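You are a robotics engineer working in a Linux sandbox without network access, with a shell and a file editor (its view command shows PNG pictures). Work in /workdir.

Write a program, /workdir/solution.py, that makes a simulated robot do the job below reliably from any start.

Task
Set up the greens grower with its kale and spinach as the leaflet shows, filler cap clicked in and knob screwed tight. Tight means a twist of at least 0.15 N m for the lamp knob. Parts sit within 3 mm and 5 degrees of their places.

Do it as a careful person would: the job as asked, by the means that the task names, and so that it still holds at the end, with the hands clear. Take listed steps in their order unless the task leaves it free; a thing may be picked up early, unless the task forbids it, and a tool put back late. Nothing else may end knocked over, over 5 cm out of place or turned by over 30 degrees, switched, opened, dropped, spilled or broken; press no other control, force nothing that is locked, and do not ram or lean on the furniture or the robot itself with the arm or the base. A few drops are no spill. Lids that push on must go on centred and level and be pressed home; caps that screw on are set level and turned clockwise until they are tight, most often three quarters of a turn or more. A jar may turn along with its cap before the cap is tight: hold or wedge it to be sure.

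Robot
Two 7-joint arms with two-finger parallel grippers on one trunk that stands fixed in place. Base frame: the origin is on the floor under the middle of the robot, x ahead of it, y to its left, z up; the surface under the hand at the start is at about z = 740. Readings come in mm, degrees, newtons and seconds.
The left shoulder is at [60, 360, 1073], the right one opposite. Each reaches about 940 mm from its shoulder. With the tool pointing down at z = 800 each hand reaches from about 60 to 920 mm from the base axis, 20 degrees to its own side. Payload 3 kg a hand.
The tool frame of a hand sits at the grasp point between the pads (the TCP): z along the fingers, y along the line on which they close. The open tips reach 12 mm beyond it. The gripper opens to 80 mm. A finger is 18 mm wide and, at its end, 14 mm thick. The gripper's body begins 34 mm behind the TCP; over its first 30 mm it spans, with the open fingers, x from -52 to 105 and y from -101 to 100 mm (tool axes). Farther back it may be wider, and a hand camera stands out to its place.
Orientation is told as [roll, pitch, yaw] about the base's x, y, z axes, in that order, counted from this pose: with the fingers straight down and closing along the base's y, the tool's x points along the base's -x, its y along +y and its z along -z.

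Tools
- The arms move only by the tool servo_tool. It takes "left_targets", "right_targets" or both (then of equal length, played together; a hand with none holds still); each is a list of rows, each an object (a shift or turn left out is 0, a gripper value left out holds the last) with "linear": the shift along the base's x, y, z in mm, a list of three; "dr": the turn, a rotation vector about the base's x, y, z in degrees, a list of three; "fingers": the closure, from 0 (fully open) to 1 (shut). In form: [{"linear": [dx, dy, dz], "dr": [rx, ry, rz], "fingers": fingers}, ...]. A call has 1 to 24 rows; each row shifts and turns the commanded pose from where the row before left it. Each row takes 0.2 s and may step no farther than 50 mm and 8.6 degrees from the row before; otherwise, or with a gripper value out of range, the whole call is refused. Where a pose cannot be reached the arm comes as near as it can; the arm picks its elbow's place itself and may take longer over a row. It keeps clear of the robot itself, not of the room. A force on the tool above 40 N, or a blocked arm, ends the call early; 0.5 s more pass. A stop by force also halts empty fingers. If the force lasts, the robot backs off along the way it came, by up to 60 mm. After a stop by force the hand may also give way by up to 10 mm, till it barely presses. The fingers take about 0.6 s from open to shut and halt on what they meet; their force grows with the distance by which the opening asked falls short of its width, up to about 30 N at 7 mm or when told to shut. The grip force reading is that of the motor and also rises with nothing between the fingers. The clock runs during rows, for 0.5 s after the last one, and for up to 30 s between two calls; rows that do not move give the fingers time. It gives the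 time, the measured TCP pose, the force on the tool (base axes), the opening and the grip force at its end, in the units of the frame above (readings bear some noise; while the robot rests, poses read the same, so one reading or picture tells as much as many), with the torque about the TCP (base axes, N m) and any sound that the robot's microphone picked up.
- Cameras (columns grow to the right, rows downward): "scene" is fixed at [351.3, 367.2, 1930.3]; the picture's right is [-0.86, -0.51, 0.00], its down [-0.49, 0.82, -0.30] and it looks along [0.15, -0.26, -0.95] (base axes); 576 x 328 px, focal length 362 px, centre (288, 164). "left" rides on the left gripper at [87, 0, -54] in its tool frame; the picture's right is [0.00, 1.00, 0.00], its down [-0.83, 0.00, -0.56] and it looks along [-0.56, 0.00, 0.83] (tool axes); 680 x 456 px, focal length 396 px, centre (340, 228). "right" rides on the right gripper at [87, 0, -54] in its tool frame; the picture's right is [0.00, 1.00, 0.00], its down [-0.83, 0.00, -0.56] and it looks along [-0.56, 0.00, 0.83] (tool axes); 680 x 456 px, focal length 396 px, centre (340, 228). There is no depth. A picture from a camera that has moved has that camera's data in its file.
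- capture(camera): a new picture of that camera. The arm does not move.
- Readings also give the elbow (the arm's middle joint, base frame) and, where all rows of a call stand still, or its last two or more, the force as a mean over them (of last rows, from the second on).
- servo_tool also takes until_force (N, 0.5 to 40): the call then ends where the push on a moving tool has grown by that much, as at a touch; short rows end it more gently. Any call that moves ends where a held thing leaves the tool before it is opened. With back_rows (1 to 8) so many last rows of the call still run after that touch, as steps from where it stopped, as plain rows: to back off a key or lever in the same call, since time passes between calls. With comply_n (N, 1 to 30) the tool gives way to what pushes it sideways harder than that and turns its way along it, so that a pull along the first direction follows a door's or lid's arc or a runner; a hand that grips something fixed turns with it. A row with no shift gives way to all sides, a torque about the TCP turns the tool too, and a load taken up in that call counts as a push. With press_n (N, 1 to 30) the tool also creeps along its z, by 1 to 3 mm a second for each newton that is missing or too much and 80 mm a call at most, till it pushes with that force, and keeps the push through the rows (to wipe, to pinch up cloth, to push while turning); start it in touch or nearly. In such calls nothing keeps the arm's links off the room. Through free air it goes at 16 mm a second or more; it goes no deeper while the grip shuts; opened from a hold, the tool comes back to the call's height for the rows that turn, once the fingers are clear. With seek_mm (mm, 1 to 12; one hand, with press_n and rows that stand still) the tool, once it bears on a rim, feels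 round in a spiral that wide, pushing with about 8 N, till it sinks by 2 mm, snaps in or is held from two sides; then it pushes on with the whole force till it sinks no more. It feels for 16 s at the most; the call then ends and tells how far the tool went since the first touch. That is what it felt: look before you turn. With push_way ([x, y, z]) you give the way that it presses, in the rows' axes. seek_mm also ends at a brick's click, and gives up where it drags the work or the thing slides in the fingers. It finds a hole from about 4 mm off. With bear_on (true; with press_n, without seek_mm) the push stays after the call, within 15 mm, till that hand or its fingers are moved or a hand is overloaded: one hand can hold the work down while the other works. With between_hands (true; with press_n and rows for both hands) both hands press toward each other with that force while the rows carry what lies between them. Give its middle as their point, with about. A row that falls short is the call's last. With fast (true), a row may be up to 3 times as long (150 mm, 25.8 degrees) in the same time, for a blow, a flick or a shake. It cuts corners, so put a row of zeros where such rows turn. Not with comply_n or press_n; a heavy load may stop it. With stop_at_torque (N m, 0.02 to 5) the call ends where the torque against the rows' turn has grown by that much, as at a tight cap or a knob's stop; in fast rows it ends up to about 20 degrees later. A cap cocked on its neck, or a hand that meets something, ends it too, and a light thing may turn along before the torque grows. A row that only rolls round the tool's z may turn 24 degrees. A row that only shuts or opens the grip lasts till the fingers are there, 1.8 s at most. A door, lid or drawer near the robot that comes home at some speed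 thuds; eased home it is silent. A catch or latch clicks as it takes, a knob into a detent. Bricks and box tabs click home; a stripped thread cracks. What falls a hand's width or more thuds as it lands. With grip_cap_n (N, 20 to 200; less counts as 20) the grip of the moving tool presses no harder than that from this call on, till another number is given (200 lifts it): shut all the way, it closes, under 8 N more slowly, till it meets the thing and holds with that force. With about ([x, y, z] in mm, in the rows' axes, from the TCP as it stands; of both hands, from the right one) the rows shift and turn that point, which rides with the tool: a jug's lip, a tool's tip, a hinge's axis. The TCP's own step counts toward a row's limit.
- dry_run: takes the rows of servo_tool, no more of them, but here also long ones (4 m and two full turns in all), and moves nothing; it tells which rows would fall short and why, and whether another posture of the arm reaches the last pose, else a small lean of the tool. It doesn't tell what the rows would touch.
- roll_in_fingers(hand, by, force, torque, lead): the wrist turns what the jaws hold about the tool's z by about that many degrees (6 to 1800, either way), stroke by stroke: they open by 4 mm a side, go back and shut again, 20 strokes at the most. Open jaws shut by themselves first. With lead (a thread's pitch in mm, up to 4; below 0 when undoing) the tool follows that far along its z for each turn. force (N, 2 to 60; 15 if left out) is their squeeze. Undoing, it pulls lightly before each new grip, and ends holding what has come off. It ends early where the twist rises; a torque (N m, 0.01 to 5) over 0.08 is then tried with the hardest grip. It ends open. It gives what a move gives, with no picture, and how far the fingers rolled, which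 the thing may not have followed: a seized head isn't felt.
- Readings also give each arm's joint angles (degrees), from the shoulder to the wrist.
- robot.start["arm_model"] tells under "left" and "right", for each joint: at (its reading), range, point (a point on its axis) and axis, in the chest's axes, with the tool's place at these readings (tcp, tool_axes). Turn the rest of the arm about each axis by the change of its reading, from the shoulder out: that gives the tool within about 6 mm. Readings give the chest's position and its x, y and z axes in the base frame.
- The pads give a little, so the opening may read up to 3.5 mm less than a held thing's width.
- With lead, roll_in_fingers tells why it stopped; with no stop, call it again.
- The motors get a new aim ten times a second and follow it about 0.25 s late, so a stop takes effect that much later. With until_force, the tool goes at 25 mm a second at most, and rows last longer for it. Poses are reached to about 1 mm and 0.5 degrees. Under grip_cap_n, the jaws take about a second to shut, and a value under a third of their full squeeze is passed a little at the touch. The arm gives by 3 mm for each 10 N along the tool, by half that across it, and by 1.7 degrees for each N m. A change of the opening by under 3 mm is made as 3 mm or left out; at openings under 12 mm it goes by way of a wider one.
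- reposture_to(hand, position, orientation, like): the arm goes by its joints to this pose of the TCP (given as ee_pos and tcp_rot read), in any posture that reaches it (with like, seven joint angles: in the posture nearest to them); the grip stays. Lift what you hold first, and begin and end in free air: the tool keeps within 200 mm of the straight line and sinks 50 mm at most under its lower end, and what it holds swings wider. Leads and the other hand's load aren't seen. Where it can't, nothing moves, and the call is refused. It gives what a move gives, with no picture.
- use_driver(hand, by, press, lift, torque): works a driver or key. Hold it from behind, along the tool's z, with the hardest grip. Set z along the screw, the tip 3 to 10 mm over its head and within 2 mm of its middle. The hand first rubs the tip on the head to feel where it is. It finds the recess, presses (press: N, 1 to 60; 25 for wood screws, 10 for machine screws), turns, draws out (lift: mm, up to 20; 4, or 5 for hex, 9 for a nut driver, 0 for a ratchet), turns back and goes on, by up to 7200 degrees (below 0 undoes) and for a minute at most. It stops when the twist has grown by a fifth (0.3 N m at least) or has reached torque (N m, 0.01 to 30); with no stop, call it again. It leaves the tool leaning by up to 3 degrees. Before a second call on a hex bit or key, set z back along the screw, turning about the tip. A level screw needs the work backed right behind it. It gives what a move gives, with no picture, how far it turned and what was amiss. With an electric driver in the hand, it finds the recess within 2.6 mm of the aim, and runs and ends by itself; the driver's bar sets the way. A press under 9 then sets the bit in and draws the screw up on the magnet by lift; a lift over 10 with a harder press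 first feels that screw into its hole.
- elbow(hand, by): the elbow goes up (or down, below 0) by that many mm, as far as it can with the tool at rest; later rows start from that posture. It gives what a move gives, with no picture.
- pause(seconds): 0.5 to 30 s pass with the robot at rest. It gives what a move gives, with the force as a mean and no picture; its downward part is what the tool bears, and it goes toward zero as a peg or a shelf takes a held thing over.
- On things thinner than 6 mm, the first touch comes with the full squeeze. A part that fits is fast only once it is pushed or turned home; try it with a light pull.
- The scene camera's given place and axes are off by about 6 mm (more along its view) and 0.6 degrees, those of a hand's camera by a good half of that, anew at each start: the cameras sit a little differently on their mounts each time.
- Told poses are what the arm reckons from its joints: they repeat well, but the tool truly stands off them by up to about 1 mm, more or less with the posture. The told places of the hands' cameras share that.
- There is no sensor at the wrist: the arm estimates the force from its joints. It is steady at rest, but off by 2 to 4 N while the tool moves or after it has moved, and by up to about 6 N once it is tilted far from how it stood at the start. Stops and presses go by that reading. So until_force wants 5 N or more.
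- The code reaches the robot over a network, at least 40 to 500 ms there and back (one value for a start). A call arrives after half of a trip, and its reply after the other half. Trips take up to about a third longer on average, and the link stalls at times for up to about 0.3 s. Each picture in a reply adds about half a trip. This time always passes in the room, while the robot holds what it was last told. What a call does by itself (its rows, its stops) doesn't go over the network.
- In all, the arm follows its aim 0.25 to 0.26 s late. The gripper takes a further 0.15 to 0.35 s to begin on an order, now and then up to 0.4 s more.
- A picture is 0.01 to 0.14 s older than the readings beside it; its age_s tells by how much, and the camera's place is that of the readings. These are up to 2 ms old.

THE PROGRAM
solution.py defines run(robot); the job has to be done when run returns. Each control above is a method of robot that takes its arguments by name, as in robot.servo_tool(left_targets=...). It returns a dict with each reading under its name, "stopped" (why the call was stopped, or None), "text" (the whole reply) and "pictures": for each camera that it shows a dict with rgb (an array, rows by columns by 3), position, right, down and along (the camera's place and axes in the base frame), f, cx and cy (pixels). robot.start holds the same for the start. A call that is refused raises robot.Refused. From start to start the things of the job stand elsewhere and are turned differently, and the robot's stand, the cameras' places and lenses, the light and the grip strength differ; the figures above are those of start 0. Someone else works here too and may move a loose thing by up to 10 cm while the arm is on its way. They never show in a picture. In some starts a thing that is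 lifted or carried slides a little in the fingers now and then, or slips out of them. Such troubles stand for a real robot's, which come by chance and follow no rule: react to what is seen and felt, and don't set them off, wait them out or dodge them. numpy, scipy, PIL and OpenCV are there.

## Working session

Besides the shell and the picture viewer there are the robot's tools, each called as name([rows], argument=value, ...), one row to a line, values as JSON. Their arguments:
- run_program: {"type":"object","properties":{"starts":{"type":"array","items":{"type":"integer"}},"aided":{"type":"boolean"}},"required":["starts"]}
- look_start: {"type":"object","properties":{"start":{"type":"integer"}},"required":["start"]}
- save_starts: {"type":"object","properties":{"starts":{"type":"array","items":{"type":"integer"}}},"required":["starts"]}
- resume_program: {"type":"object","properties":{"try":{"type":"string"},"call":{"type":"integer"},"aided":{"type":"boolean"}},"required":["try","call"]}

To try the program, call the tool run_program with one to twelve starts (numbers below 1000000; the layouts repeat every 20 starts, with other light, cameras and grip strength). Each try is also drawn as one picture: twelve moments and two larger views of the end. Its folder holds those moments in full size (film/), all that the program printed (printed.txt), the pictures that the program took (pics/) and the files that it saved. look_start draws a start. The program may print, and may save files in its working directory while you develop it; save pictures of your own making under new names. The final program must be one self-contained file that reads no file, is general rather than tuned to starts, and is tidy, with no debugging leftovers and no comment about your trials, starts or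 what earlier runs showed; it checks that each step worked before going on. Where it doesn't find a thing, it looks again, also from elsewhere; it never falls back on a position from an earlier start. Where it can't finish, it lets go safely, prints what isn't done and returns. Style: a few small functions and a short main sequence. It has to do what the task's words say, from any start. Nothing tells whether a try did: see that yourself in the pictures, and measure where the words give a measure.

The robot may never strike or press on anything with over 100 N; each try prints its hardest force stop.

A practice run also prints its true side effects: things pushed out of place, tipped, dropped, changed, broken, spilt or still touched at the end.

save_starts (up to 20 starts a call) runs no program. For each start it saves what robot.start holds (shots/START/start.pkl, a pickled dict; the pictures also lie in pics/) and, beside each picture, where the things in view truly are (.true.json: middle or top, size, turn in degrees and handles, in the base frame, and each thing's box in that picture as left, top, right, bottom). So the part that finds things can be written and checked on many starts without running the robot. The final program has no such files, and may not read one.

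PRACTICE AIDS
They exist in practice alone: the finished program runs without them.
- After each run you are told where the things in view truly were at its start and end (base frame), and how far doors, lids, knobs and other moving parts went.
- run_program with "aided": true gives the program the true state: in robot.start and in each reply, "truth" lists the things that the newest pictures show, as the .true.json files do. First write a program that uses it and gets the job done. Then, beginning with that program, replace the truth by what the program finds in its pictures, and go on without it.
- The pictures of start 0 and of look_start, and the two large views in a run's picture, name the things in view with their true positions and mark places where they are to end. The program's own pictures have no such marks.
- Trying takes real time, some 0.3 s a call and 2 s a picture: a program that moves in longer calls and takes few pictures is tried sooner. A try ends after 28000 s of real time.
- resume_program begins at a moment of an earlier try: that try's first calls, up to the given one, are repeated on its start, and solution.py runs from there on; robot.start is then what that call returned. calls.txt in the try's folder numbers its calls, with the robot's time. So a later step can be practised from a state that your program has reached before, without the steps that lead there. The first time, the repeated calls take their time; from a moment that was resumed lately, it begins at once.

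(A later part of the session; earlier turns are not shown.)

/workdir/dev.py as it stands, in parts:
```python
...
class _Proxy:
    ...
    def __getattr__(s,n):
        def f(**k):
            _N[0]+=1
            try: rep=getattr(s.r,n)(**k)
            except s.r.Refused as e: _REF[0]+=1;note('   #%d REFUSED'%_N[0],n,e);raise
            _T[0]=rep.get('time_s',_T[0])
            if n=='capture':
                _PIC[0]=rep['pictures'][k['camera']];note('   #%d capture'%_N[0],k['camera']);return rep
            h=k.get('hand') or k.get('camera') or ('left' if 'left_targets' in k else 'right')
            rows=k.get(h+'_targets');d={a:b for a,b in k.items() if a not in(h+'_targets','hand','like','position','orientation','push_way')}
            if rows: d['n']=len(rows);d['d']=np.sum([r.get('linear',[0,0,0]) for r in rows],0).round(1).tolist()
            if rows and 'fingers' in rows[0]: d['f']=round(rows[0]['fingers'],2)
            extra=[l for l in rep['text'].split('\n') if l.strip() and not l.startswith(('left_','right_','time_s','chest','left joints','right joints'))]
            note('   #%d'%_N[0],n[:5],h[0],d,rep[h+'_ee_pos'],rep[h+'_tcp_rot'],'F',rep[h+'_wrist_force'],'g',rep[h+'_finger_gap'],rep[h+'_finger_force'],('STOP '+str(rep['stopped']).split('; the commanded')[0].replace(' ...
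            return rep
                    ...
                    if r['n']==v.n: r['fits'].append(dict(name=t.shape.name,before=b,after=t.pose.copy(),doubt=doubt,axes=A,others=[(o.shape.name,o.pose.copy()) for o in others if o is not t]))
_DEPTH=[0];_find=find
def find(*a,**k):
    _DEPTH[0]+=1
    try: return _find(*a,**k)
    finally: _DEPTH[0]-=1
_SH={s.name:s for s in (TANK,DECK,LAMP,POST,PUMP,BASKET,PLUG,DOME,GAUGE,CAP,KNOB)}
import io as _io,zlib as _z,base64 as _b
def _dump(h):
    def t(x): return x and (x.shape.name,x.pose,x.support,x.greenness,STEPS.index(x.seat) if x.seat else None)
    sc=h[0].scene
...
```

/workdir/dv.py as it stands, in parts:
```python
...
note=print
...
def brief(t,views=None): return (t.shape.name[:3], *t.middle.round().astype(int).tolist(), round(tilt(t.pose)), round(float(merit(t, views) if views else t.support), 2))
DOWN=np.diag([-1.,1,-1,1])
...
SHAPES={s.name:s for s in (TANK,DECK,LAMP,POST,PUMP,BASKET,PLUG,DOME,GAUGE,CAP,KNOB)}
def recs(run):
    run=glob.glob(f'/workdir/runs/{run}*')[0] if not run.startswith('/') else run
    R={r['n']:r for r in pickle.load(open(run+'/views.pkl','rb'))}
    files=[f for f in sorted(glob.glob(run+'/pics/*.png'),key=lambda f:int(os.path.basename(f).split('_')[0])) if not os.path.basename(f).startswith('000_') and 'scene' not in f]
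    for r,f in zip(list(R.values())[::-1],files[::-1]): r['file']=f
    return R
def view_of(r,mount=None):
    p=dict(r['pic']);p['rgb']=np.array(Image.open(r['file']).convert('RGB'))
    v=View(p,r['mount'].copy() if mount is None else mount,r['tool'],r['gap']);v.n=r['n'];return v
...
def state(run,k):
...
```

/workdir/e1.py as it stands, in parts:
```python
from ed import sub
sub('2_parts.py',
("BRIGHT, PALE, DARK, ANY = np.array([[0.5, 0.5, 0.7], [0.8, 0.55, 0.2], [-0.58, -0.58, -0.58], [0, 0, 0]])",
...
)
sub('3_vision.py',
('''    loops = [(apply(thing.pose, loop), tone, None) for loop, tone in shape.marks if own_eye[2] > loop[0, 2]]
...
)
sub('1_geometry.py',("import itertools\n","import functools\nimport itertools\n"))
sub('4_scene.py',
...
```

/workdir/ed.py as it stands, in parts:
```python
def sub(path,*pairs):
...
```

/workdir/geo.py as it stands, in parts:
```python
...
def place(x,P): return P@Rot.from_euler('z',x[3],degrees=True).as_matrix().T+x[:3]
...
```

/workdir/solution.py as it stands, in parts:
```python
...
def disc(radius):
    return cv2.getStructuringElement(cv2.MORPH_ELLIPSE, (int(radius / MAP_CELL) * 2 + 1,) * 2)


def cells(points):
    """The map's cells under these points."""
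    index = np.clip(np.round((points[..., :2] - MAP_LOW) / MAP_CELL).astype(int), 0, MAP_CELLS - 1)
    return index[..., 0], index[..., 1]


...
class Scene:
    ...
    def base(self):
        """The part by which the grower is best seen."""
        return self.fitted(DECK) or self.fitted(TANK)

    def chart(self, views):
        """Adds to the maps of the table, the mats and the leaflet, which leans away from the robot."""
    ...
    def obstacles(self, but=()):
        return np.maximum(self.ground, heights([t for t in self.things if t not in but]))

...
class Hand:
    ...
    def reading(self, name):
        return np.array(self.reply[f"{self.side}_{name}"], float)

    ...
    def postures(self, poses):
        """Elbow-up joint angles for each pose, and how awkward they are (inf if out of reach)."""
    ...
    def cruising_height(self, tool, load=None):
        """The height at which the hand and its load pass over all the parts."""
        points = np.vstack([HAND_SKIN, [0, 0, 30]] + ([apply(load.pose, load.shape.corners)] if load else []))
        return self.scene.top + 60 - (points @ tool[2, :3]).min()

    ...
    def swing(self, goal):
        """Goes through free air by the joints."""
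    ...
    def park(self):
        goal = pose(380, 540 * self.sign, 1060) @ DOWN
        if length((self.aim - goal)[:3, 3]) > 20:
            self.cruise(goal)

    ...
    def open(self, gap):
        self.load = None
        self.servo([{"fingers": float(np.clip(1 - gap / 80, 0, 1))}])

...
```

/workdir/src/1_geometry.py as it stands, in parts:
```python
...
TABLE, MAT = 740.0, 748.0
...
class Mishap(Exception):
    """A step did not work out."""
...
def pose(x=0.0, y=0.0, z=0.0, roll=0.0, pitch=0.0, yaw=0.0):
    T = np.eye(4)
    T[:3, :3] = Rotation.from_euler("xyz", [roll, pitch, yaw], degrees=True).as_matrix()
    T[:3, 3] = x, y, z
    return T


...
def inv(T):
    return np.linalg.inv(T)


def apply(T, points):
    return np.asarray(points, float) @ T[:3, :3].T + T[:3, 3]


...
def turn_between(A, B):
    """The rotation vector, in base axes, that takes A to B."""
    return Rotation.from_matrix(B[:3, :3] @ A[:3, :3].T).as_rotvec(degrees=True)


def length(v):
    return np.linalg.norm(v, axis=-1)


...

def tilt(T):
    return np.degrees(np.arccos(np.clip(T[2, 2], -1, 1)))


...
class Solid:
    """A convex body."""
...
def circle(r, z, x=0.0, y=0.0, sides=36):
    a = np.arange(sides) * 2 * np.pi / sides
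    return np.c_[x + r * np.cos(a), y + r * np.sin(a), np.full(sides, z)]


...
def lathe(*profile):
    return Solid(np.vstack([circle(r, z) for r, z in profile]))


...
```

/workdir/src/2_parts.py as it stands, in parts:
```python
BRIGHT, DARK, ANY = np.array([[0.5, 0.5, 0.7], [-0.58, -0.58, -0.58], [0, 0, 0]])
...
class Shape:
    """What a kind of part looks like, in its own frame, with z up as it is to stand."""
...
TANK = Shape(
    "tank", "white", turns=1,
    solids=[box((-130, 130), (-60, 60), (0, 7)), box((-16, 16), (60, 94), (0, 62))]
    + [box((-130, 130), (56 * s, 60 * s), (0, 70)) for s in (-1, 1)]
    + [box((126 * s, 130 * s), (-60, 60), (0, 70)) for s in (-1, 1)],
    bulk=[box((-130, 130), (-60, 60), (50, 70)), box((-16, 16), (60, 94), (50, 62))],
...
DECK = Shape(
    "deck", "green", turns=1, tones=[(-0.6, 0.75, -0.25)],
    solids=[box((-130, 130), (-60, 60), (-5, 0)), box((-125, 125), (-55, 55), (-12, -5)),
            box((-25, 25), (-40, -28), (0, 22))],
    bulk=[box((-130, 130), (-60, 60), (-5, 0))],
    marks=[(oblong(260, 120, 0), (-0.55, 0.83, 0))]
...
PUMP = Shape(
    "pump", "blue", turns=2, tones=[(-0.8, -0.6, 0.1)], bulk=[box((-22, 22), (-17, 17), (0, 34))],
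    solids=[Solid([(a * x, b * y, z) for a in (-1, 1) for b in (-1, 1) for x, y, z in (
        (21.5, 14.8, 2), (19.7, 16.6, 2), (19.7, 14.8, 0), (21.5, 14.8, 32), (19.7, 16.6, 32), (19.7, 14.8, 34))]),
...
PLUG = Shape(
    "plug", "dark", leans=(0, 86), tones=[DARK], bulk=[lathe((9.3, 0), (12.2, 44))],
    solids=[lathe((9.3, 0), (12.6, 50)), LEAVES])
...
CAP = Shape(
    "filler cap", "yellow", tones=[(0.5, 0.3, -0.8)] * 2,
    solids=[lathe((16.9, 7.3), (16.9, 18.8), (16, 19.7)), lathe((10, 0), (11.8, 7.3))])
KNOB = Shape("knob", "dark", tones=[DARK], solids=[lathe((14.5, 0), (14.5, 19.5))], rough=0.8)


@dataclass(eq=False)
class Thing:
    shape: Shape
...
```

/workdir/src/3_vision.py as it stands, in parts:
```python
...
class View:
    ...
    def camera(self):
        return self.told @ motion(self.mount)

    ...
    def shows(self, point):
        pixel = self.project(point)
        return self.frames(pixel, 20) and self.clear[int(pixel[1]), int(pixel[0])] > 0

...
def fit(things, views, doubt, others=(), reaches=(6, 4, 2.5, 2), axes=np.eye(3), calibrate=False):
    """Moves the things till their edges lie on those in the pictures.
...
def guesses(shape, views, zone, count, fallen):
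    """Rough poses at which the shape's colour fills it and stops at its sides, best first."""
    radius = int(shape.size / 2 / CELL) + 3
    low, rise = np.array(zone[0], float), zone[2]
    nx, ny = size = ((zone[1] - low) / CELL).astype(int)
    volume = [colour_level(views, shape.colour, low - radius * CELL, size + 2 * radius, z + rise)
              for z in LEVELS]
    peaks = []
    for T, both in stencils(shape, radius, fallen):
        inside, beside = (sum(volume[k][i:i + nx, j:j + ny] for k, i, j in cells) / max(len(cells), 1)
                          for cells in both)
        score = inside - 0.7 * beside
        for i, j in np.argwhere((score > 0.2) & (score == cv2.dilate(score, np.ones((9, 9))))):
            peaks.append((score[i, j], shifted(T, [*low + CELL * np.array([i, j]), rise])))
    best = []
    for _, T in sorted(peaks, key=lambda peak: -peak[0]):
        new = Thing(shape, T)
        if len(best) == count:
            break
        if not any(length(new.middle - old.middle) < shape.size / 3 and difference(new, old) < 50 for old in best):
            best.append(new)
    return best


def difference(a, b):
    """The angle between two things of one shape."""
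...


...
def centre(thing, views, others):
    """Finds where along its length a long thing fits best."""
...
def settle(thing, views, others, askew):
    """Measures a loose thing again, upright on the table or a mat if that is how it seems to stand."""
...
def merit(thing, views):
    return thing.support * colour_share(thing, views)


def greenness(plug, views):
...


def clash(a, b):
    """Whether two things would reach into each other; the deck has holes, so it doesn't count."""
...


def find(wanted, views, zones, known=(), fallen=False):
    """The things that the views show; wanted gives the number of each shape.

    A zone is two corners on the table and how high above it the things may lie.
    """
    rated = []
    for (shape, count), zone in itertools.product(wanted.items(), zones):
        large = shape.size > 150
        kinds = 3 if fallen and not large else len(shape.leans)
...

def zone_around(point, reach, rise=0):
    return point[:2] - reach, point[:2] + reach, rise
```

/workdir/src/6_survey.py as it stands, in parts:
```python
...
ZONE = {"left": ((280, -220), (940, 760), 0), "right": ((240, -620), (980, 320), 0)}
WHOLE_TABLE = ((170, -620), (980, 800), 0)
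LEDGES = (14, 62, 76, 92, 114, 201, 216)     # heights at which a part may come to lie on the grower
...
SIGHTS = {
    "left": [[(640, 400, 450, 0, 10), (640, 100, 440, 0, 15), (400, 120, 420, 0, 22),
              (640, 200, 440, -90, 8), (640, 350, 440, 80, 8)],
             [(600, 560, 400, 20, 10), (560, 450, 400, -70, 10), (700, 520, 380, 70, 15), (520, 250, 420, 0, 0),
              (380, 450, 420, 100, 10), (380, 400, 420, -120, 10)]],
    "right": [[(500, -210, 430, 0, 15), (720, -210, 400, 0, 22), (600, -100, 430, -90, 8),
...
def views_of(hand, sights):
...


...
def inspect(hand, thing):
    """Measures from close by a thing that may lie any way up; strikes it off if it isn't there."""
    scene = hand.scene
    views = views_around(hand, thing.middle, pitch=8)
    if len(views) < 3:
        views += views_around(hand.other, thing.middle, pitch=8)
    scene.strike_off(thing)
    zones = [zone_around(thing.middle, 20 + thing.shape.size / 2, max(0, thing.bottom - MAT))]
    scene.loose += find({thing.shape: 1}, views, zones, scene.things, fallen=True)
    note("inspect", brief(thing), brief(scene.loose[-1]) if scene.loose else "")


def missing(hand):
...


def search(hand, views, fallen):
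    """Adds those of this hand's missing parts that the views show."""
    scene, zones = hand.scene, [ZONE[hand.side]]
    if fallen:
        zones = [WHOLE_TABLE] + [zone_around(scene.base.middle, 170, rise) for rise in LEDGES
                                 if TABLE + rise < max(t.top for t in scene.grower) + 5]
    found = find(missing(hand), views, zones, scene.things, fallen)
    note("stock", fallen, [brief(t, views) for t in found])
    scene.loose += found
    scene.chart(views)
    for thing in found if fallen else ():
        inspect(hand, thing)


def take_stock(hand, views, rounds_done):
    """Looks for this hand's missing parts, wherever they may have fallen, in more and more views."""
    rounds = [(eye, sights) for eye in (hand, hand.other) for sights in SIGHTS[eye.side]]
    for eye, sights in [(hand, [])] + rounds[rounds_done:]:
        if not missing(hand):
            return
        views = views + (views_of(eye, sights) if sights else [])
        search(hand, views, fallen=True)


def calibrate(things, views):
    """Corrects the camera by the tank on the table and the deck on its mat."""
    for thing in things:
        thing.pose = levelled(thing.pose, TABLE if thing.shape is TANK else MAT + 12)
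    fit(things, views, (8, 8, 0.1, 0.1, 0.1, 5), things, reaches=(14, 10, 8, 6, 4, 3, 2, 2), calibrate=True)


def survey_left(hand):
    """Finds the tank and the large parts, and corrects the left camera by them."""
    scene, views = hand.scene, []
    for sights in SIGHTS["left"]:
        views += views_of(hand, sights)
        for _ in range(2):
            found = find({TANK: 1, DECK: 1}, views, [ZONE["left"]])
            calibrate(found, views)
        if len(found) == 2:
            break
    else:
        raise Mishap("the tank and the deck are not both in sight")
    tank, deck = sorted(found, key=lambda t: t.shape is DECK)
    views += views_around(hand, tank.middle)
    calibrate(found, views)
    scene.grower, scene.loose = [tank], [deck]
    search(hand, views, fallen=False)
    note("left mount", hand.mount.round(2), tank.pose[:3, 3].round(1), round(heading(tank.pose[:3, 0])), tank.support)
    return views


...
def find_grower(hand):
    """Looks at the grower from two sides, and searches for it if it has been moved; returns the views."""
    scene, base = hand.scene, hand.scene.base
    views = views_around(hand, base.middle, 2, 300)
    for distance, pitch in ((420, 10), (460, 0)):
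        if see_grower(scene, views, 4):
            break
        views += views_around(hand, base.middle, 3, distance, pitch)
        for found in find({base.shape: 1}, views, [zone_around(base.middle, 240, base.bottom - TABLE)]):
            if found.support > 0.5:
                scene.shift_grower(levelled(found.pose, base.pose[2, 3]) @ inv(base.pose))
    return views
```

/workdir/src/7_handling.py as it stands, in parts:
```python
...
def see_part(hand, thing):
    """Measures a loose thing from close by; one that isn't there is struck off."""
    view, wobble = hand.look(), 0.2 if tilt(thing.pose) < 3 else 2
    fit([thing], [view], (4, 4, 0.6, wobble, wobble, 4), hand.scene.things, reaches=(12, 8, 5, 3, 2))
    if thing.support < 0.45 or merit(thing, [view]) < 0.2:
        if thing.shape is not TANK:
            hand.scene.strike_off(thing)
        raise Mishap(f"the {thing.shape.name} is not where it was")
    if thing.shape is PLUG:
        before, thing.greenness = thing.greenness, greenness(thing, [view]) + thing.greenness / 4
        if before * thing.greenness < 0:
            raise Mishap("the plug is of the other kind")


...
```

View /workdir/v/a.png

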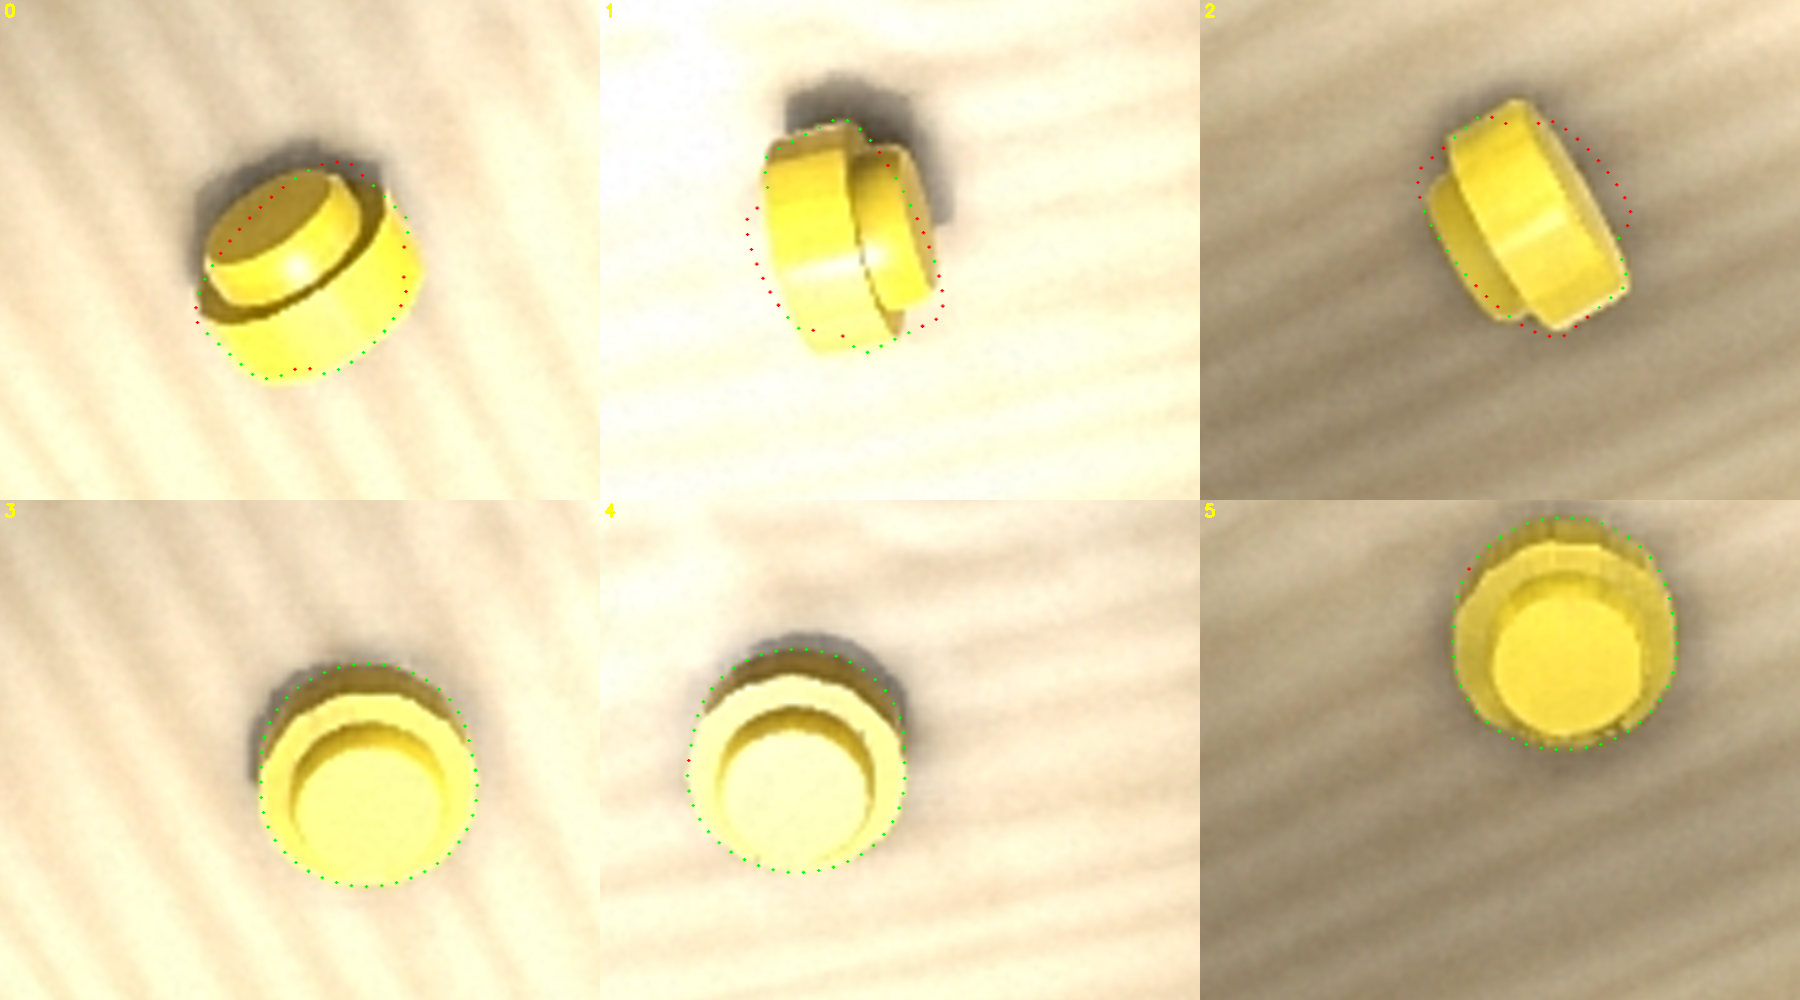

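```bash
cd /workdir && python3 - <<'E'
from ed import sub
sub('2_parts.py',
('''    solids=[Solid([(a * x, b * y, z) for a in (-1, 1) for b in (-1, 1) for x, y, z in (''','''    marks=[(circle(4.2, 46), DARK)],
    solids=[Solid([(a * x, b * y, z) for a in (-1, 1) for b in (-1, 1) for x, y, z in ('''),
("tones=[(-0.8, -0.6, 0.1)], bulk","tones=[(-0.8, -0.6, 0.1), DARK], bulk"),
("rough=0.8)\n",'''rough=0.8)
# The cap's plug and the knob's hole, seen from below: they tell one end from the other.
UNDERSIDES = {shape: Shape("underside", shape.colour, [lathe((r, -1), (r, 0))], marks=[(circle(r, 0), tone)])
              for shape, r, tone in ((CAP, 11, ANY), (KNOB, 3.3, DARK))}
'''))
sub('3_vision.py',
("difference(new, old) < 50","difference(new, old) < 40"),
(("def find(wanted","def zone_around"),'''def end_for_end(thing):
    """The thing turned over, with its main body in the same place."""
    z = thing.shape.solids[0].corners[:, 2]
    return Thing(thing.shape, thing.pose @ pose(z=z.min() + z.max(), roll=180))


def upside_down(thing, views):
    """Whether the marks of the underside show at the end that is taken for the top."""
    def evidence(one):
        mark = Thing(UNDERSIDES[one.shape], one.pose @ pose(roll=180))
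        facing = [v for v in views if tilt_of(apply(inv(mark.pose), v.camera[:3, 3])) < 65 and v.shows(mark.middle)]
        if facing:
            fit([mark], facing, (0.7, 0.7, 0.7, 0.1, 0.1, 0.1), reaches=(4, 3, 2))
        note("   end", one.shape.name, len(facing), round(mark.support, 2))
        return mark.support if facing else 0.4

    return thing.shape in UNDERSIDES and evidence(end_for_end(thing)) > evidence(thing)


def candidates(shape, views, zone, known, count, fallen):
    """Fitted guesses at where a thing of that shape lies in the zone, each with its rating."""
    large = shape.size > 150
    for guess in guesses(shape, views, zone, count, fallen) if views else ():
        if not any(t.shape is shape and length(t.middle - guess.middle) < 10 for t in known):
            for wobble in (0.3 if large else 1, 15 if fallen else 8)[:1 + (fallen or not large)]:
                thing = Thing(shape, guess.pose)
                fit([thing], views, (8, 8, 4, wobble, wobble, max(10, wobble)), known,
                    reaches=(16, 12, 8, 6, 4, 3, 2) if large else (8, 6, 4, 3, 2))
                yield merit(thing, views) - 0.04 * (wobble > 1), thing


def best_of(rated, wanted, views, known):
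    """The best candidates that don't get in each other's way, as many of each shape as are wanted."""
    found = []
    for rating, thing in sorted(rated, key=lambda pair: -pair[0]):
        room = sum(t.shape is thing.shape for t in found) < wanted[thing.shape]
        if rating > 0.3 and room and not any(clash(thing, t) for t in [*found, *known]):
            found.append(thing)
    for thing in found:
        if thing.shape.size > 150:
            centre(thing, views, [t for t in [*found, *known] if t is not thing])
        settle(thing, views, [*found, *known], 2.5 if thing.shape.size > 150 else 8)
        if thing.shape is PLUG:
            thing.greenness = greenness(thing, views)
    return found


def find(wanted, views, zone, known=()):
    """The things that lie in the zone as they are laid out; wanted gives the number of each shape.

    A zone is two corners on the table and how high above it the things may lie.
    """
    rated = [pair for shape, count in wanted.items()
             for pair in candidates(shape, views, zone, known, (3 * count + 5) * len(shape.leans), False)]
    return best_of(rated, wanted, views, known)


def find_fallen(scene, wanted, views, zones, tries):
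    """The things that lie any way up in the zones, and neither float nor sink into the table."""
    rated, top = [], cv2.dilate(scene.obstacles(), disc(4))
    ground = cv2.erode(scene.ground, disc(10))
    for (shape, count), zone in itertools.product(wanted.items(), zones):
        for rating, thing in candidates(shape, views, zone, scene.things, tries * count, True):
            skin = apply(thing.pose, shape.skin)
            sunk, afloat = (ground[cells(skin)] - skin[:, 2]).max(), (skin[:, 2] - top[cells(skin)]).min()
            rated.append((rating - 0.03 * max(0, sunk - 1.5) - 0.01 * max(0, afloat - 4), thing))
    found = best_of(rated, wanted, views, scene.things)
    for thing in found:
        if upside_down(thing, views):
            thing.pose = end_for_end(thing).pose
    return found


'''))
sub('1_geometry.py',('''def tilt(T):
    return np.degrees(np.arccos(np.clip(T[2, 2], -1, 1)))
''','''def tilt_of(v):
    return np.degrees(np.arctan2(length(v[:2]), v[2]))


def tilt(T):
    return tilt_of(T[:3, 2])
'''))
sub('6_survey.py',
("    scene.loose += find({thing.shape: 1}, views, zones, scene.things, fallen=True)\n    note(\"inspect\", brief(thing), brief(scene.loose[-1]) if scene.loose else \"\")",
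 "    found = find_fallen(scene, {thing.shape: 1}, views, zones, 10 if thing.shape.size > 150 else 50)\n    scene.loose += found\n    note(\"inspect\", brief(thing), [brief(t, views) for t in found])"),
(("def search(","def calibrate"),'''def take_stock(hand, views, rounds_done):
    """Looks for this hand's missing parts, wherever they may have fallen, in more and more views."""
    scene = hand.scene
    rounds = [(eye, sights) for eye in (hand, hand.other) for sights in SIGHTS[eye.side]]
    zones = [WHOLE_TABLE] + [zone_around(scene.base.middle, 170, rise) for rise in LEDGES
                             if TABLE + rise < max(t.top for t in scene.grower) + 5]
    for eye, sights in [(hand, [])] + rounds[rounds_done:]:
        if not missing(hand):
            return
        views = views + (views_of(eye, sights) if sights else [])
        found = find_fallen(scene, missing(hand), views, zones, 10)
        note("stock", [brief(t, views) for t in found])
        scene.loose += found
        scene.chart(views)
        for thing in found:
            inspect(hand, thing)


def add_parts(hand, views):
    """Adds those of this hand's parts that the views show laid out."""
    scene = hand.scene
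    found = find(missing(hand), views, ZONE[hand.side], scene.things)
    note("parts", [brief(t, views) for t in found])
    scene.loose += found
    scene.chart(views)


'''),
('find({TANK: 1, DECK: 1}, views, [ZONE["left"]])','find({TANK: 1, DECK: 1}, views, ZONE["left"])'),
("    search(hand, views, fallen=False)\n    note(\"left","    add_parts(hand, views)\n    note(\"left"),
("    search(hand, views, fallen=False)\n    note(\"right","    add_parts(hand, views)\n    note(\"right"),
("[zone_around(base.middle, 240, base.bottom - TABLE)]","zone_around(base.middle, 240, base.bottom - TABLE)"),
)
sub('7_handling.py',('''    if thing.shape is PLUG:
        before''','''    if upside_down(thing, [view]):
        thing.pose = end_for_end(thing).pose
        raise Mishap(f"the {thing.shape.name} lies the other way up")
    if thing.shape is PLUG:
        before'''))
sub('/workdir/dev.py',("'REFUSED'%_N[0],n,e)" if 0 else "REFUSED'%_N[0],n,e)","REFUSED'%_N[0],n,e,*[np.round(k[a]).tolist() for a in('position','orientation','like') if a in k])"),
(("_DEPTH=[0];","_SH="),'''_DEPTH=[0]
def _quiet(f):
    def g(*a,**k):
        _DEPTH[0]+=1
        try: return f(*a,**k)
        finally: _DEPTH[0]-=1
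    return g
find,find_fallen,upside_down,borne_out=map(_quiet,(find,find_fallen,upside_down,borne_out))
'''))
E
cat > t6.py <<'E'
from dv import *
import time
R=recs('014_start44');sc,L,Rt=state('014_start44',404);sc.loose=[]
for sh,ns,mid in ((CAP,(377,379,381),(333,25)),(CAP,(355,357,359),(339,13)),(KNOB,(306,308,310),(346,122)),(KNOB,(328,330,332),(346,132))):
    V=[view_of(R[n]) for n in ns];t0=time.time()
    F=find_fallen(sc,{sh:1},V,[zone_around(np.array(mid,float),45)],50);print([brief(t,V) for t in F],round(time.time()-t0),F[0].bottom)
    n={377:384,355:363,306:314,328:335}[ns[0]];v=view_of(R[n]);t=F[0];fit([t],[v],(4,4,.6,1,1,4),reaches=(12,8,5,3,2));print('close',t.support,upside_down(t,[v]))
for run in ('014_start44','013_start44','013_start49','013_start50'):
  for n,r in recs(run).items():
    for f in r['fits']:
        if f['name'] in('knob','filler cap') and f['doubt'][0]==4 and tilt(f['after'])<10: print(run,n,upside_down(Thing(SHAPES[f['name']],f['after']),[view_of(r)]))
E
python3 t6.py
cat > exp2.py <<'E'
def _EXP(L,R):
    rng=np.random.default_rng(1);L.park();out=[]
    for i in range(4000):
        if len(out)>=110: break
        g=pose(rng.uniform(280,720),rng.uniform(-450,350),0,yaw=rng.uniform(0,360),pitch=rng.choice([0,25,-25,45,-45,56,-56,70,-70,88,-88]))@DOWN
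        g[2,3]=R.cruising_height(g)+15
        j,c=R.postures([g])
        if np.isinf(c[0]): continue
        sh=(g-R.aim)[:3,3];tu=turn_between(R.aim,g)
        t=R.robot.dry_run(right_targets=[{'linear':sh.tolist(),'dr':tu.tolist()}])['text']
        j0=R.reading('joint angles');a=R.aim
        try: R.swing(g);ok=1
        except Mishap as m: ok=str(m)
        out.append((g,j[0],c[0],ok,t,j0,a,R.reading('joint angles')))
    _pk.dump(out,open('exp2.pkl','wb'))
    raise Mishap('done')
E
sed -i "s/            if n=='capture':/            if n=='dry_run': return rep\n            if n=='capture':/" dev.py
./resume.sh 013_start44 13 16; cat exp2.py >> solution.py
```

```text
   end filler cap 0 0.0
   end filler cap 3 0.86
[('fil', 333, 26, 752, 180, 0.47)] 1 741.6996907360104
   end filler cap 0 0.0
   end filler cap 1 0.71
close 0.8641975308641975 False
   end filler cap 0 0.0
   end filler cap 0 0.0
[('fil', 340, 14, 757, 93, 0.77)] 1 739.9669105159886
   end filler cap 0 0.0
   end filler cap 1 0.9
close 0.9325842696629213 False
   end knob 0 0.0
   end knob 0 0.0
[('kno', 346, 122, 755, 86, 0.91)] 1 739.6873550239251
   end knob 0 0.0
   end knob 1 0.39
close 0.8349514563106796 True
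   end knob 3 0.67
   end knob 0 0.0
[('kno', 347, 133, 750, 180, 0.63)] 1 740.321402205867
   end knob 0 0.0
   end knob 1 0.44
close 0.9666666666666667 False
   end knob 1 0.06
   end knob 0 0.0
014_start44 291 False
   end filler cap 1 0.09
   end filler cap 0 0.0
014_start44 340 False
   end filler cap 1 0.14
   end filler cap 0 0.0
013_start44 329 False
   end knob 1 0.0
   end knob 0 0.0
013_start44 609 False
   end filler cap 1 0.11
   end filler cap 0 0.0
013_start49 325 False
   end filler cap 1 0.22
   end filler cap 0 0.0
013_start50 357 False
407 STEP 13 dome after call 286
013_start44
```

resume_program(try="013_start44", call=286)

```text
start 44: the program ran to its end; ended at 808 s after 221 calls; force stops 0; side effects: none; picture: runs/015_start44/film.png
truly, at the start (base frame, mm): grower tank middle [584.0, 53.0, 775.0], turned -8.0 degrees; water pump middle [763.0, -132.0, 771.0], turned -90.0 degrees; planting deck middle [733.0, 404.0, 765.0], turned -93.0 degrees; net basket middle [543.0, -132.0, 774.0], turned -90.0 degrees; kale plug middle [637.0, -135.0, 773.0], turned -55.0 degrees; clear dome middle [691.0, -132.0, 767.0], turned -90.0 degrees; net basket middle [543.0, -204.0, 774.0], turned -90.0 degrees; kale plug middle [624.0, -198.0, 773.0], turned -137.0 degrees; clear dome middle [691.0, -204.0, 767.0], turned -90.0 degrees; net basket middle [542.0, -296.0, 774.0], turned -116.0 degrees; spinach plug middle [626.0, -379.0, 773.0], turned -104.0 degrees; clear dome middle [691.0, -276.0, 767.0], turned -90.0 degrees; net basket middle [508.0, -375.0, 774.0], turned 156.0 degrees; spinach plug middle [639.0, -320.0, 773.0], turned -115.0 degrees; clear dome middle [686.0, -379.0, 767.0], turned -59.0 degrees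; water gauge middle [763.0, -348.0, 784.0], turned -90.0 degrees
truly, at the end (base frame, mm): grower tank middle [584.0, 53.0, 775.0], turned -8.0 degrees; planting deck middle [582.0, 36.0, 820.0], turned -8.0 degrees; net basket middle [556.0, 58.0, 801.0], turned -87.0 degrees; kale plug middle [495.0, 65.0, 804.0], turned -28.0 degrees; clear dome middle [691.0, -132.0, 767.0], turned -90.0 degrees; net basket middle [495.0, 66.0, 801.0], turned -58.0 degrees; kale plug middle [555.0, 58.0, 804.0], turned -118.0 degrees; clear dome middle [555.0, 58.0, 837.0], turned -87.0 degrees; net basket middle [615.0, 49.0, 801.0], turned -94.0 degrees; spinach plug middle [675.0, 42.0, 804.0], turned -71.0 degrees; clear dome middle [615.0, 49.0, 837.0], turned -70.0 degrees; net basket middle [674.0, 42.0, 801.0], turned -171.0 degrees; spinach plug middle [615.0, 48.0, 804.0], turned -83.0 degrees; clear dome middle [495.0, 65.0, 837.0], turned -28.0 degrees; water gauge middle [763.0, -348.0, 784.0], turned -90.0 degrees; lamp post middle [521.0, 417.0, 763.0], turned 23.0 degrees
stopped done
```

```bash
cd /workdir && ls && wc -l src/*.py dev.py && cat build.sh && ls runs | tail -20
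```

```text
build.sh
cache
cal1.pkl
cal1.py
col.py
dev.py
dv.py
e1.py
ed.py
exp1.py
exp2.py
explib.py
geo.py
lab.py
lf.py
lg.sh
m1.py
m10.py
m2.py
m3.py
m4.py
m5.py
m6.py
m7.py
m8.py
m9.py
o1.txt
o2.txt
ov.py
pics
resume.sh
runs
shots
sm.sh
solution.py
src
src_v13
start0
t1.py
t2.py
t3.py
t4.py
t5.py
t6.py
util.py
v
  139 src/1_geometry.py
  117 src/2_parts.py
  421 src/3_vision.py
   88 src/4_scene.py
  186 src/5_hand.py
  201 src/6_survey.py
  244 src/7_handling.py
  290 src/8_job.py
  103 dev.py
 1789 total
#!/bin/bash
cd /workdir; cat src/[1-9]*.py > solution.py; [ "$1" = final ] || cat dev.py >> solution.py; python3 -c "import ast;ast.parse(open('solution.py').read())"
007_start35
007_start36
007_start37
007_start38
007_start39
008_start0
009_start0
010_start0
011_start41
011_start43
011_start44
012_start41
012_start43
012_start44
013_start44
013_start49
013_start50
013_start61
014_start44
015_start44
```

```bash
cd /workdir && cat src/1_geometry.py src/2_parts.py
```

```text
"""Assembles the greens grower as its leaflet shows.

Poses are 4x4 matrices; lengths are in mm and angles in degrees.
"""
import functools
import itertools
import re
from collections import Counter
from dataclasses import dataclass, field

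import cv2
import numpy as np
from scipy.spatial import ConvexHull
from scipy.spatial.transform import Rotation

TABLE, MAT = 740.0, 748.0
UP = np.array([0.0, 0.0, 1.0])
DOWN = np.diag([-1.0, 1.0, -1.0, 1.0])     # the tool with its fingers straight down


class Mishap(Exception):
    """A step did not work out."""


# ---------------------------------------------------------------- poses

def pose(x=0.0, y=0.0, z=0.0, roll=0.0, pitch=0.0, yaw=0.0):
    T = np.eye(4)
    T[:3, :3] = Rotation.from_euler("xyz", [roll, pitch, yaw], degrees=True).as_matrix()
    T[:3, 3] = x, y, z
    return T


def motion(step):
    """The pose of a shift and a rotation vector, six numbers in all."""
    T = np.eye(4)
    T[:3, :3] = Rotation.from_rotvec(step[3:], degrees=True).as_matrix()
    T[:3, 3] = step[:3]
    return T


def inv(T):
    return np.linalg.inv(T)


def apply(T, points):
    return np.asarray(points, float) @ T[:3, :3].T + T[:3, 3]


def shifted(T, shift):
    T = T.copy()
    T[:3, 3] += shift
    return T


def levelled(T, z):
    return pose(*T[:2, 3], z, yaw=heading(T[:3, 0]))


def turn_between(A, B):
    """The rotation vector, in base axes, that takes A to B."""
    return Rotation.from_matrix(B[:3, :3] @ A[:3, :3].T).as_rotvec(degrees=True)


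def length(v):
    return np.linalg.norm(v, axis=-1)


def heading(v):
    return np.degrees(np.arctan2(v[1], v[0]))


def tilt_of(v):
    return np.degrees(np.arctan2(length(v[:2]), v[2]))


def tilt(T):
    return tilt_of(T[:3, 2])


# ---------------------------------------------------------------- shapes

class Solid:
    """A convex body."""

    def __init__(self, corners):
        self.corners = np.array(corners, float)
        self.planes = np.unique(ConvexHull(self.corners).equations.round(5), axis=0)

    def distance(self, points):
        """How far points lie outside (at least); below zero inside."""
        return (points @ self.planes[:, :3].T + self.planes[:, 3]).max(-1)

    def cuts(self, eye, points, grow, beyond=1.0):
        """Which lines of sight pass through the body, if it is grown by so much."""
        gap = -(self.planes[:, :3] @ eye + self.planes[:, 3] - grow)
        rate = (points - eye) @ self.planes[:, :3].T
        at = gap / np.where(abs(rate) < 1e-9, 1e-9, rate)
        enter = np.where(rate < 0, at, 0).max(1)
        return enter < np.minimum(np.where(rate >= 0, at, np.inf).min(1), beyond)

    def top(self, T, places):
        """The height of the posed body over these places on the table; 0 beside it."""
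        planes = self.planes @ inv(T)
        rate = np.where(abs(planes[:, 2]) < 1e-6, 1e-6, planes[:, 2])
        at = -(places @ planes[:, :2].T + planes[:, 3]) / rate
        high = at[..., rate > 0].min(-1)
        return np.where(high >= at[..., rate < 0].max(-1), high, 0)

    def skin(self, step):
        """The corners, and points about that far apart on the surface."""
        points = grid_in(self.corners.min(0), self.corners.max(0), step)
        gaps = points @ self.planes[:, :3].T + self.planes[:, 3]
        depth = gaps.max(1, keepdims=True)
        points -= depth * self.planes[gaps.argmax(1), :3]
        return np.vstack([self.corners, points[(depth[:, 0] > -step) & (self.distance(points) < 0.01)]])


def box(xs, ys, zs):
    return Solid(list(itertools.product(xs, ys, zs)))


def circle(r, z, x=0.0, y=0.0, sides=36):
    a = np.arange(sides) * 2 * np.pi / sides
    return np.c_[x + r * np.cos(a), y + r * np.sin(a), np.full(sides, z)]


def oblong(width, depth, z, x=0.0, y=0.0):
    return np.array([[x + a * width / 2, y + b * depth / 2, z]
                     for a, b in ((-1, -1), (1, -1), (1, 1), (-1, 1))])


def lathe(*profile):
    return Solid(np.vstack([circle(r, z) for r, z in profile]))


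def grid_in(low, high, step):
    axes = [np.arange(a + (b - a) % step / 2, b + 1e-6, step) for a, b in zip(low, high)]
    return np.stack(np.meshgrid(*axes, indexing="ij"), -1).reshape(-1, len(axes))


BRIGHT, DARK, ANY = np.array([[0.5, 0.5, 0.7], [-0.58, -0.58, -0.58], [0, 0, 0]])


@dataclass(eq=False)
class Shape:
    """What a kind of part looks like, in its own frame, with z up as it is to stand."""
    name: str
    colour: str
    solids: list
    tones: list = ()                             # how the first solids' outlines stand out in RGB
    marks: list = field(default_factory=list)    # (level loop, tone of its inside)
    turns: int = 0                               # its symmetry about z; 0 if it is round
    leans: tuple = (0,)                          # the tilts at which it is laid out
    rough: float = 0.4                           # how far it may differ from its solids
    bulk: list = None                            # the bodies that show its colour

    def __post_init__(self):
        self.bulk = self.bulk or self.solids
        self.corners = np.vstack([s.corners for s in self.solids])
        low, high = self.corners.min(0), self.corners.max(0)
        self.middle, self.size = (low + high) / 2, length(high - low)
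        self.skin = np.vstack([s.skin(5) for s in self.solids] + [self.solids[0].corners.mean(0)])
        self.probes = np.vstack([0.8 * s.skin(self.size / 15) + 0.2 * s.corners.mean(0) for s in self.bulk])

    def distance(self, points):
        return np.min([s.distance(points) for s in self.solids], axis=0)


def ring(outer, inner, z):
    """A flat ring as a chain of small bodies."""
    rims = np.stack([circle(r, z + dz, sides=12) for r in (outer + .5, inner) for dz in (-3, 3)], 1)
    return [Solid(np.vstack([a, b])) for a, b in zip(rims, np.roll(rims, 1, 0))]


BASKET_HOLES = [(x, 18) for x in (-90, -30, 30, 90)]
GAUGE_HOLE, FILLER_HOLE = (-80, -33), (80, -33)
PUMP_FRAME, SOCKET = (0, -25), (0, 78)

TANK = Shape(
    "tank", "white", turns=1,
    solids=[box((-130, 130), (-60, 60), (0, 7)), box((-16, 16), (60, 94), (0, 62))]
    + [box((-130, 130), (56 * s, 60 * s), (0, 70)) for s in (-1, 1)]
    + [box((126 * s, 130 * s), (-60, 60), (0, 70)) for s in (-1, 1)],
    bulk=[box((-130, 130), (-60, 60), (50, 70)), box((-16, 16), (60, 94), (50, 62))],
    marks=[(oblong(260, 120, 70), BRIGHT), (oblong(252, 112, 70), -BRIGHT),
           (oblong(16.8, 16.8, 62, *SOCKET), DARK), (oblong(32, 32, 62, *SOCKET), BRIGHT)])
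DECK = Shape(
    "deck", "green", turns=1, tones=[(-0.6, 0.75, -0.25)],
    solids=[box((-130, 130), (-60, 60), (-5, 0)), box((-125, 125), (-55, 55), (-12, -5)),
            box((-25, 25), (-40, -28), (0, 22))],
    bulk=[box((-130, 130), (-60, 60), (-5, 0))],
    marks=[(oblong(260, 120, 0), (-0.55, 0.83, 0))]
    + [(circle(r, 0, *xy), ANY)
       for r, xy in [(17.1, xy) for xy in BASKET_HOLES] + [(5.4, GAUGE_HOLE), (12.7, FILLER_HOLE)]])
LAMP = Shape(
    "lamp", "white", turns=1, tones=[ANY] * 3,
    solids=[box((-15, 15), (-15, 15), (0, 24)), box((-12, 12), (-36, -15), (0, 12)),
            box((-110, 110), (-90, -36), (1, 11))],
    marks=[(oblong(11.9, 11.9, 24), DARK)])
POST = Shape(
    "post", "white", turns=4, leans=(90,), tones=[ANY] * 3,
    solids=[box((-8, 8), (-8, 8), (0, 170)), box((-5.5, 5.5), (-5.5, 5.5), (170, 193)),
            lathe((3, 193), (3, 205))])
PUMP = Shape(
    "pump", "blue", turns=2, tones=[(-0.8, -0.6, 0.1), DARK], bulk=[box((-22, 22), (-17, 17), (0, 34))],
    marks=[(circle(4.2, 46), DARK)],
    solids=[Solid([(a * x, b * y, z) for a in (-1, 1) for b in (-1, 1) for x, y, z in (
        (21.5, 14.8, 2), (19.7, 16.6, 2), (19.7, 14.8, 0), (21.5, 14.8, 32), (19.7, 16.6, 32), (19.7, 14.8, 34))]),
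        lathe((4.2, 34), (4.2, 46))])
BASKET = Shape(
    "basket", "dark", leans=(0, 78), tones=[DARK] * 3,
    solids=[lathe((12, 0), (13.1, 2), (16.4, 40)), lathe((21.8, 40), (21.8, 43)), lathe((17.8, 43), (17.8, 52))])
LEAVES = lathe((9, 54), (13, 60), (11, 65))
PLUG = Shape(
    "plug", "dark", leans=(0, 86), tones=[DARK], bulk=[lathe((9.3, 0), (12.2, 44))],
    solids=[lathe((9.3, 0), (12.6, 50)), LEAVES])
DOME = Shape(
    "dome", "ring", tones=[ANY], solids=[lathe((21.9, 0), (21.9, 29.8), (19, 36.1))],
    bulk=ring(22, 18.85, 3), marks=[(circle(22, 3), BRIGHT), (circle(18.85, 3), -BRIGHT)])
GAUGE = Shape(
    "gauge", "red", leans=(0, 86), tones=[(0.4, -0.7, -0.6), (0.1, -0.3, 0.95)], bulk=[lathe((9, 56), (9, 72))],
    solids=[lathe((8.3, 56), (8.8, 56.5), (8.8, 71.5), (8.3, 72)), lathe((3.5, 0), (5, 3), (5, 56))],
    marks=[(circle(5, z + 0.7 * side), side * BRIGHT) for z in (17.4, 29.4, 41.4) for side in (-1, 1)])
CAP = Shape(
    "filler cap", "yellow", tones=[(0.5, 0.3, -0.8)] * 2,
    solids=[lathe((16.9, 7.3), (16.9, 18.8), (16, 19.7)), lathe((10, 0), (11.8, 7.3))])
KNOB = Shape("knob", "dark", tones=[DARK], solids=[lathe((14.5, 0), (14.5, 19.5))], rough=0.8)
# The cap's plug and the knob's hole, seen from below: they tell one end from the other.
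UNDERSIDES = {shape: Shape("underside", shape.colour, [lathe((r, -1), (r, 0))], marks=[(circle(r, 0), tone)])
              for shape, r, tone in ((CAP, 11, ANY), (KNOB, 3.3, DARK))}


@dataclass(eq=False)
class Thing:
    shape: Shape
    pose: np.ndarray
    support: float = 0.0     # the share of its edges that the pictures bore out
    greenness: float = 0.0   # of a plug's leaves: above zero for spinach, below for kale
    seat: object = None      # where it is fitted

    @property
    def middle(self):
        return apply(self.pose, self.shape.middle)

    @property
    def bottom(self):
        return apply(self.pose, self.shape.corners)[:, 2].min()

    @property
    def top(self):
        return apply(self.pose, self.shape.corners)[:, 2].max()

    @property
    def lying(self):
        return tilt(self.pose) > 45
```

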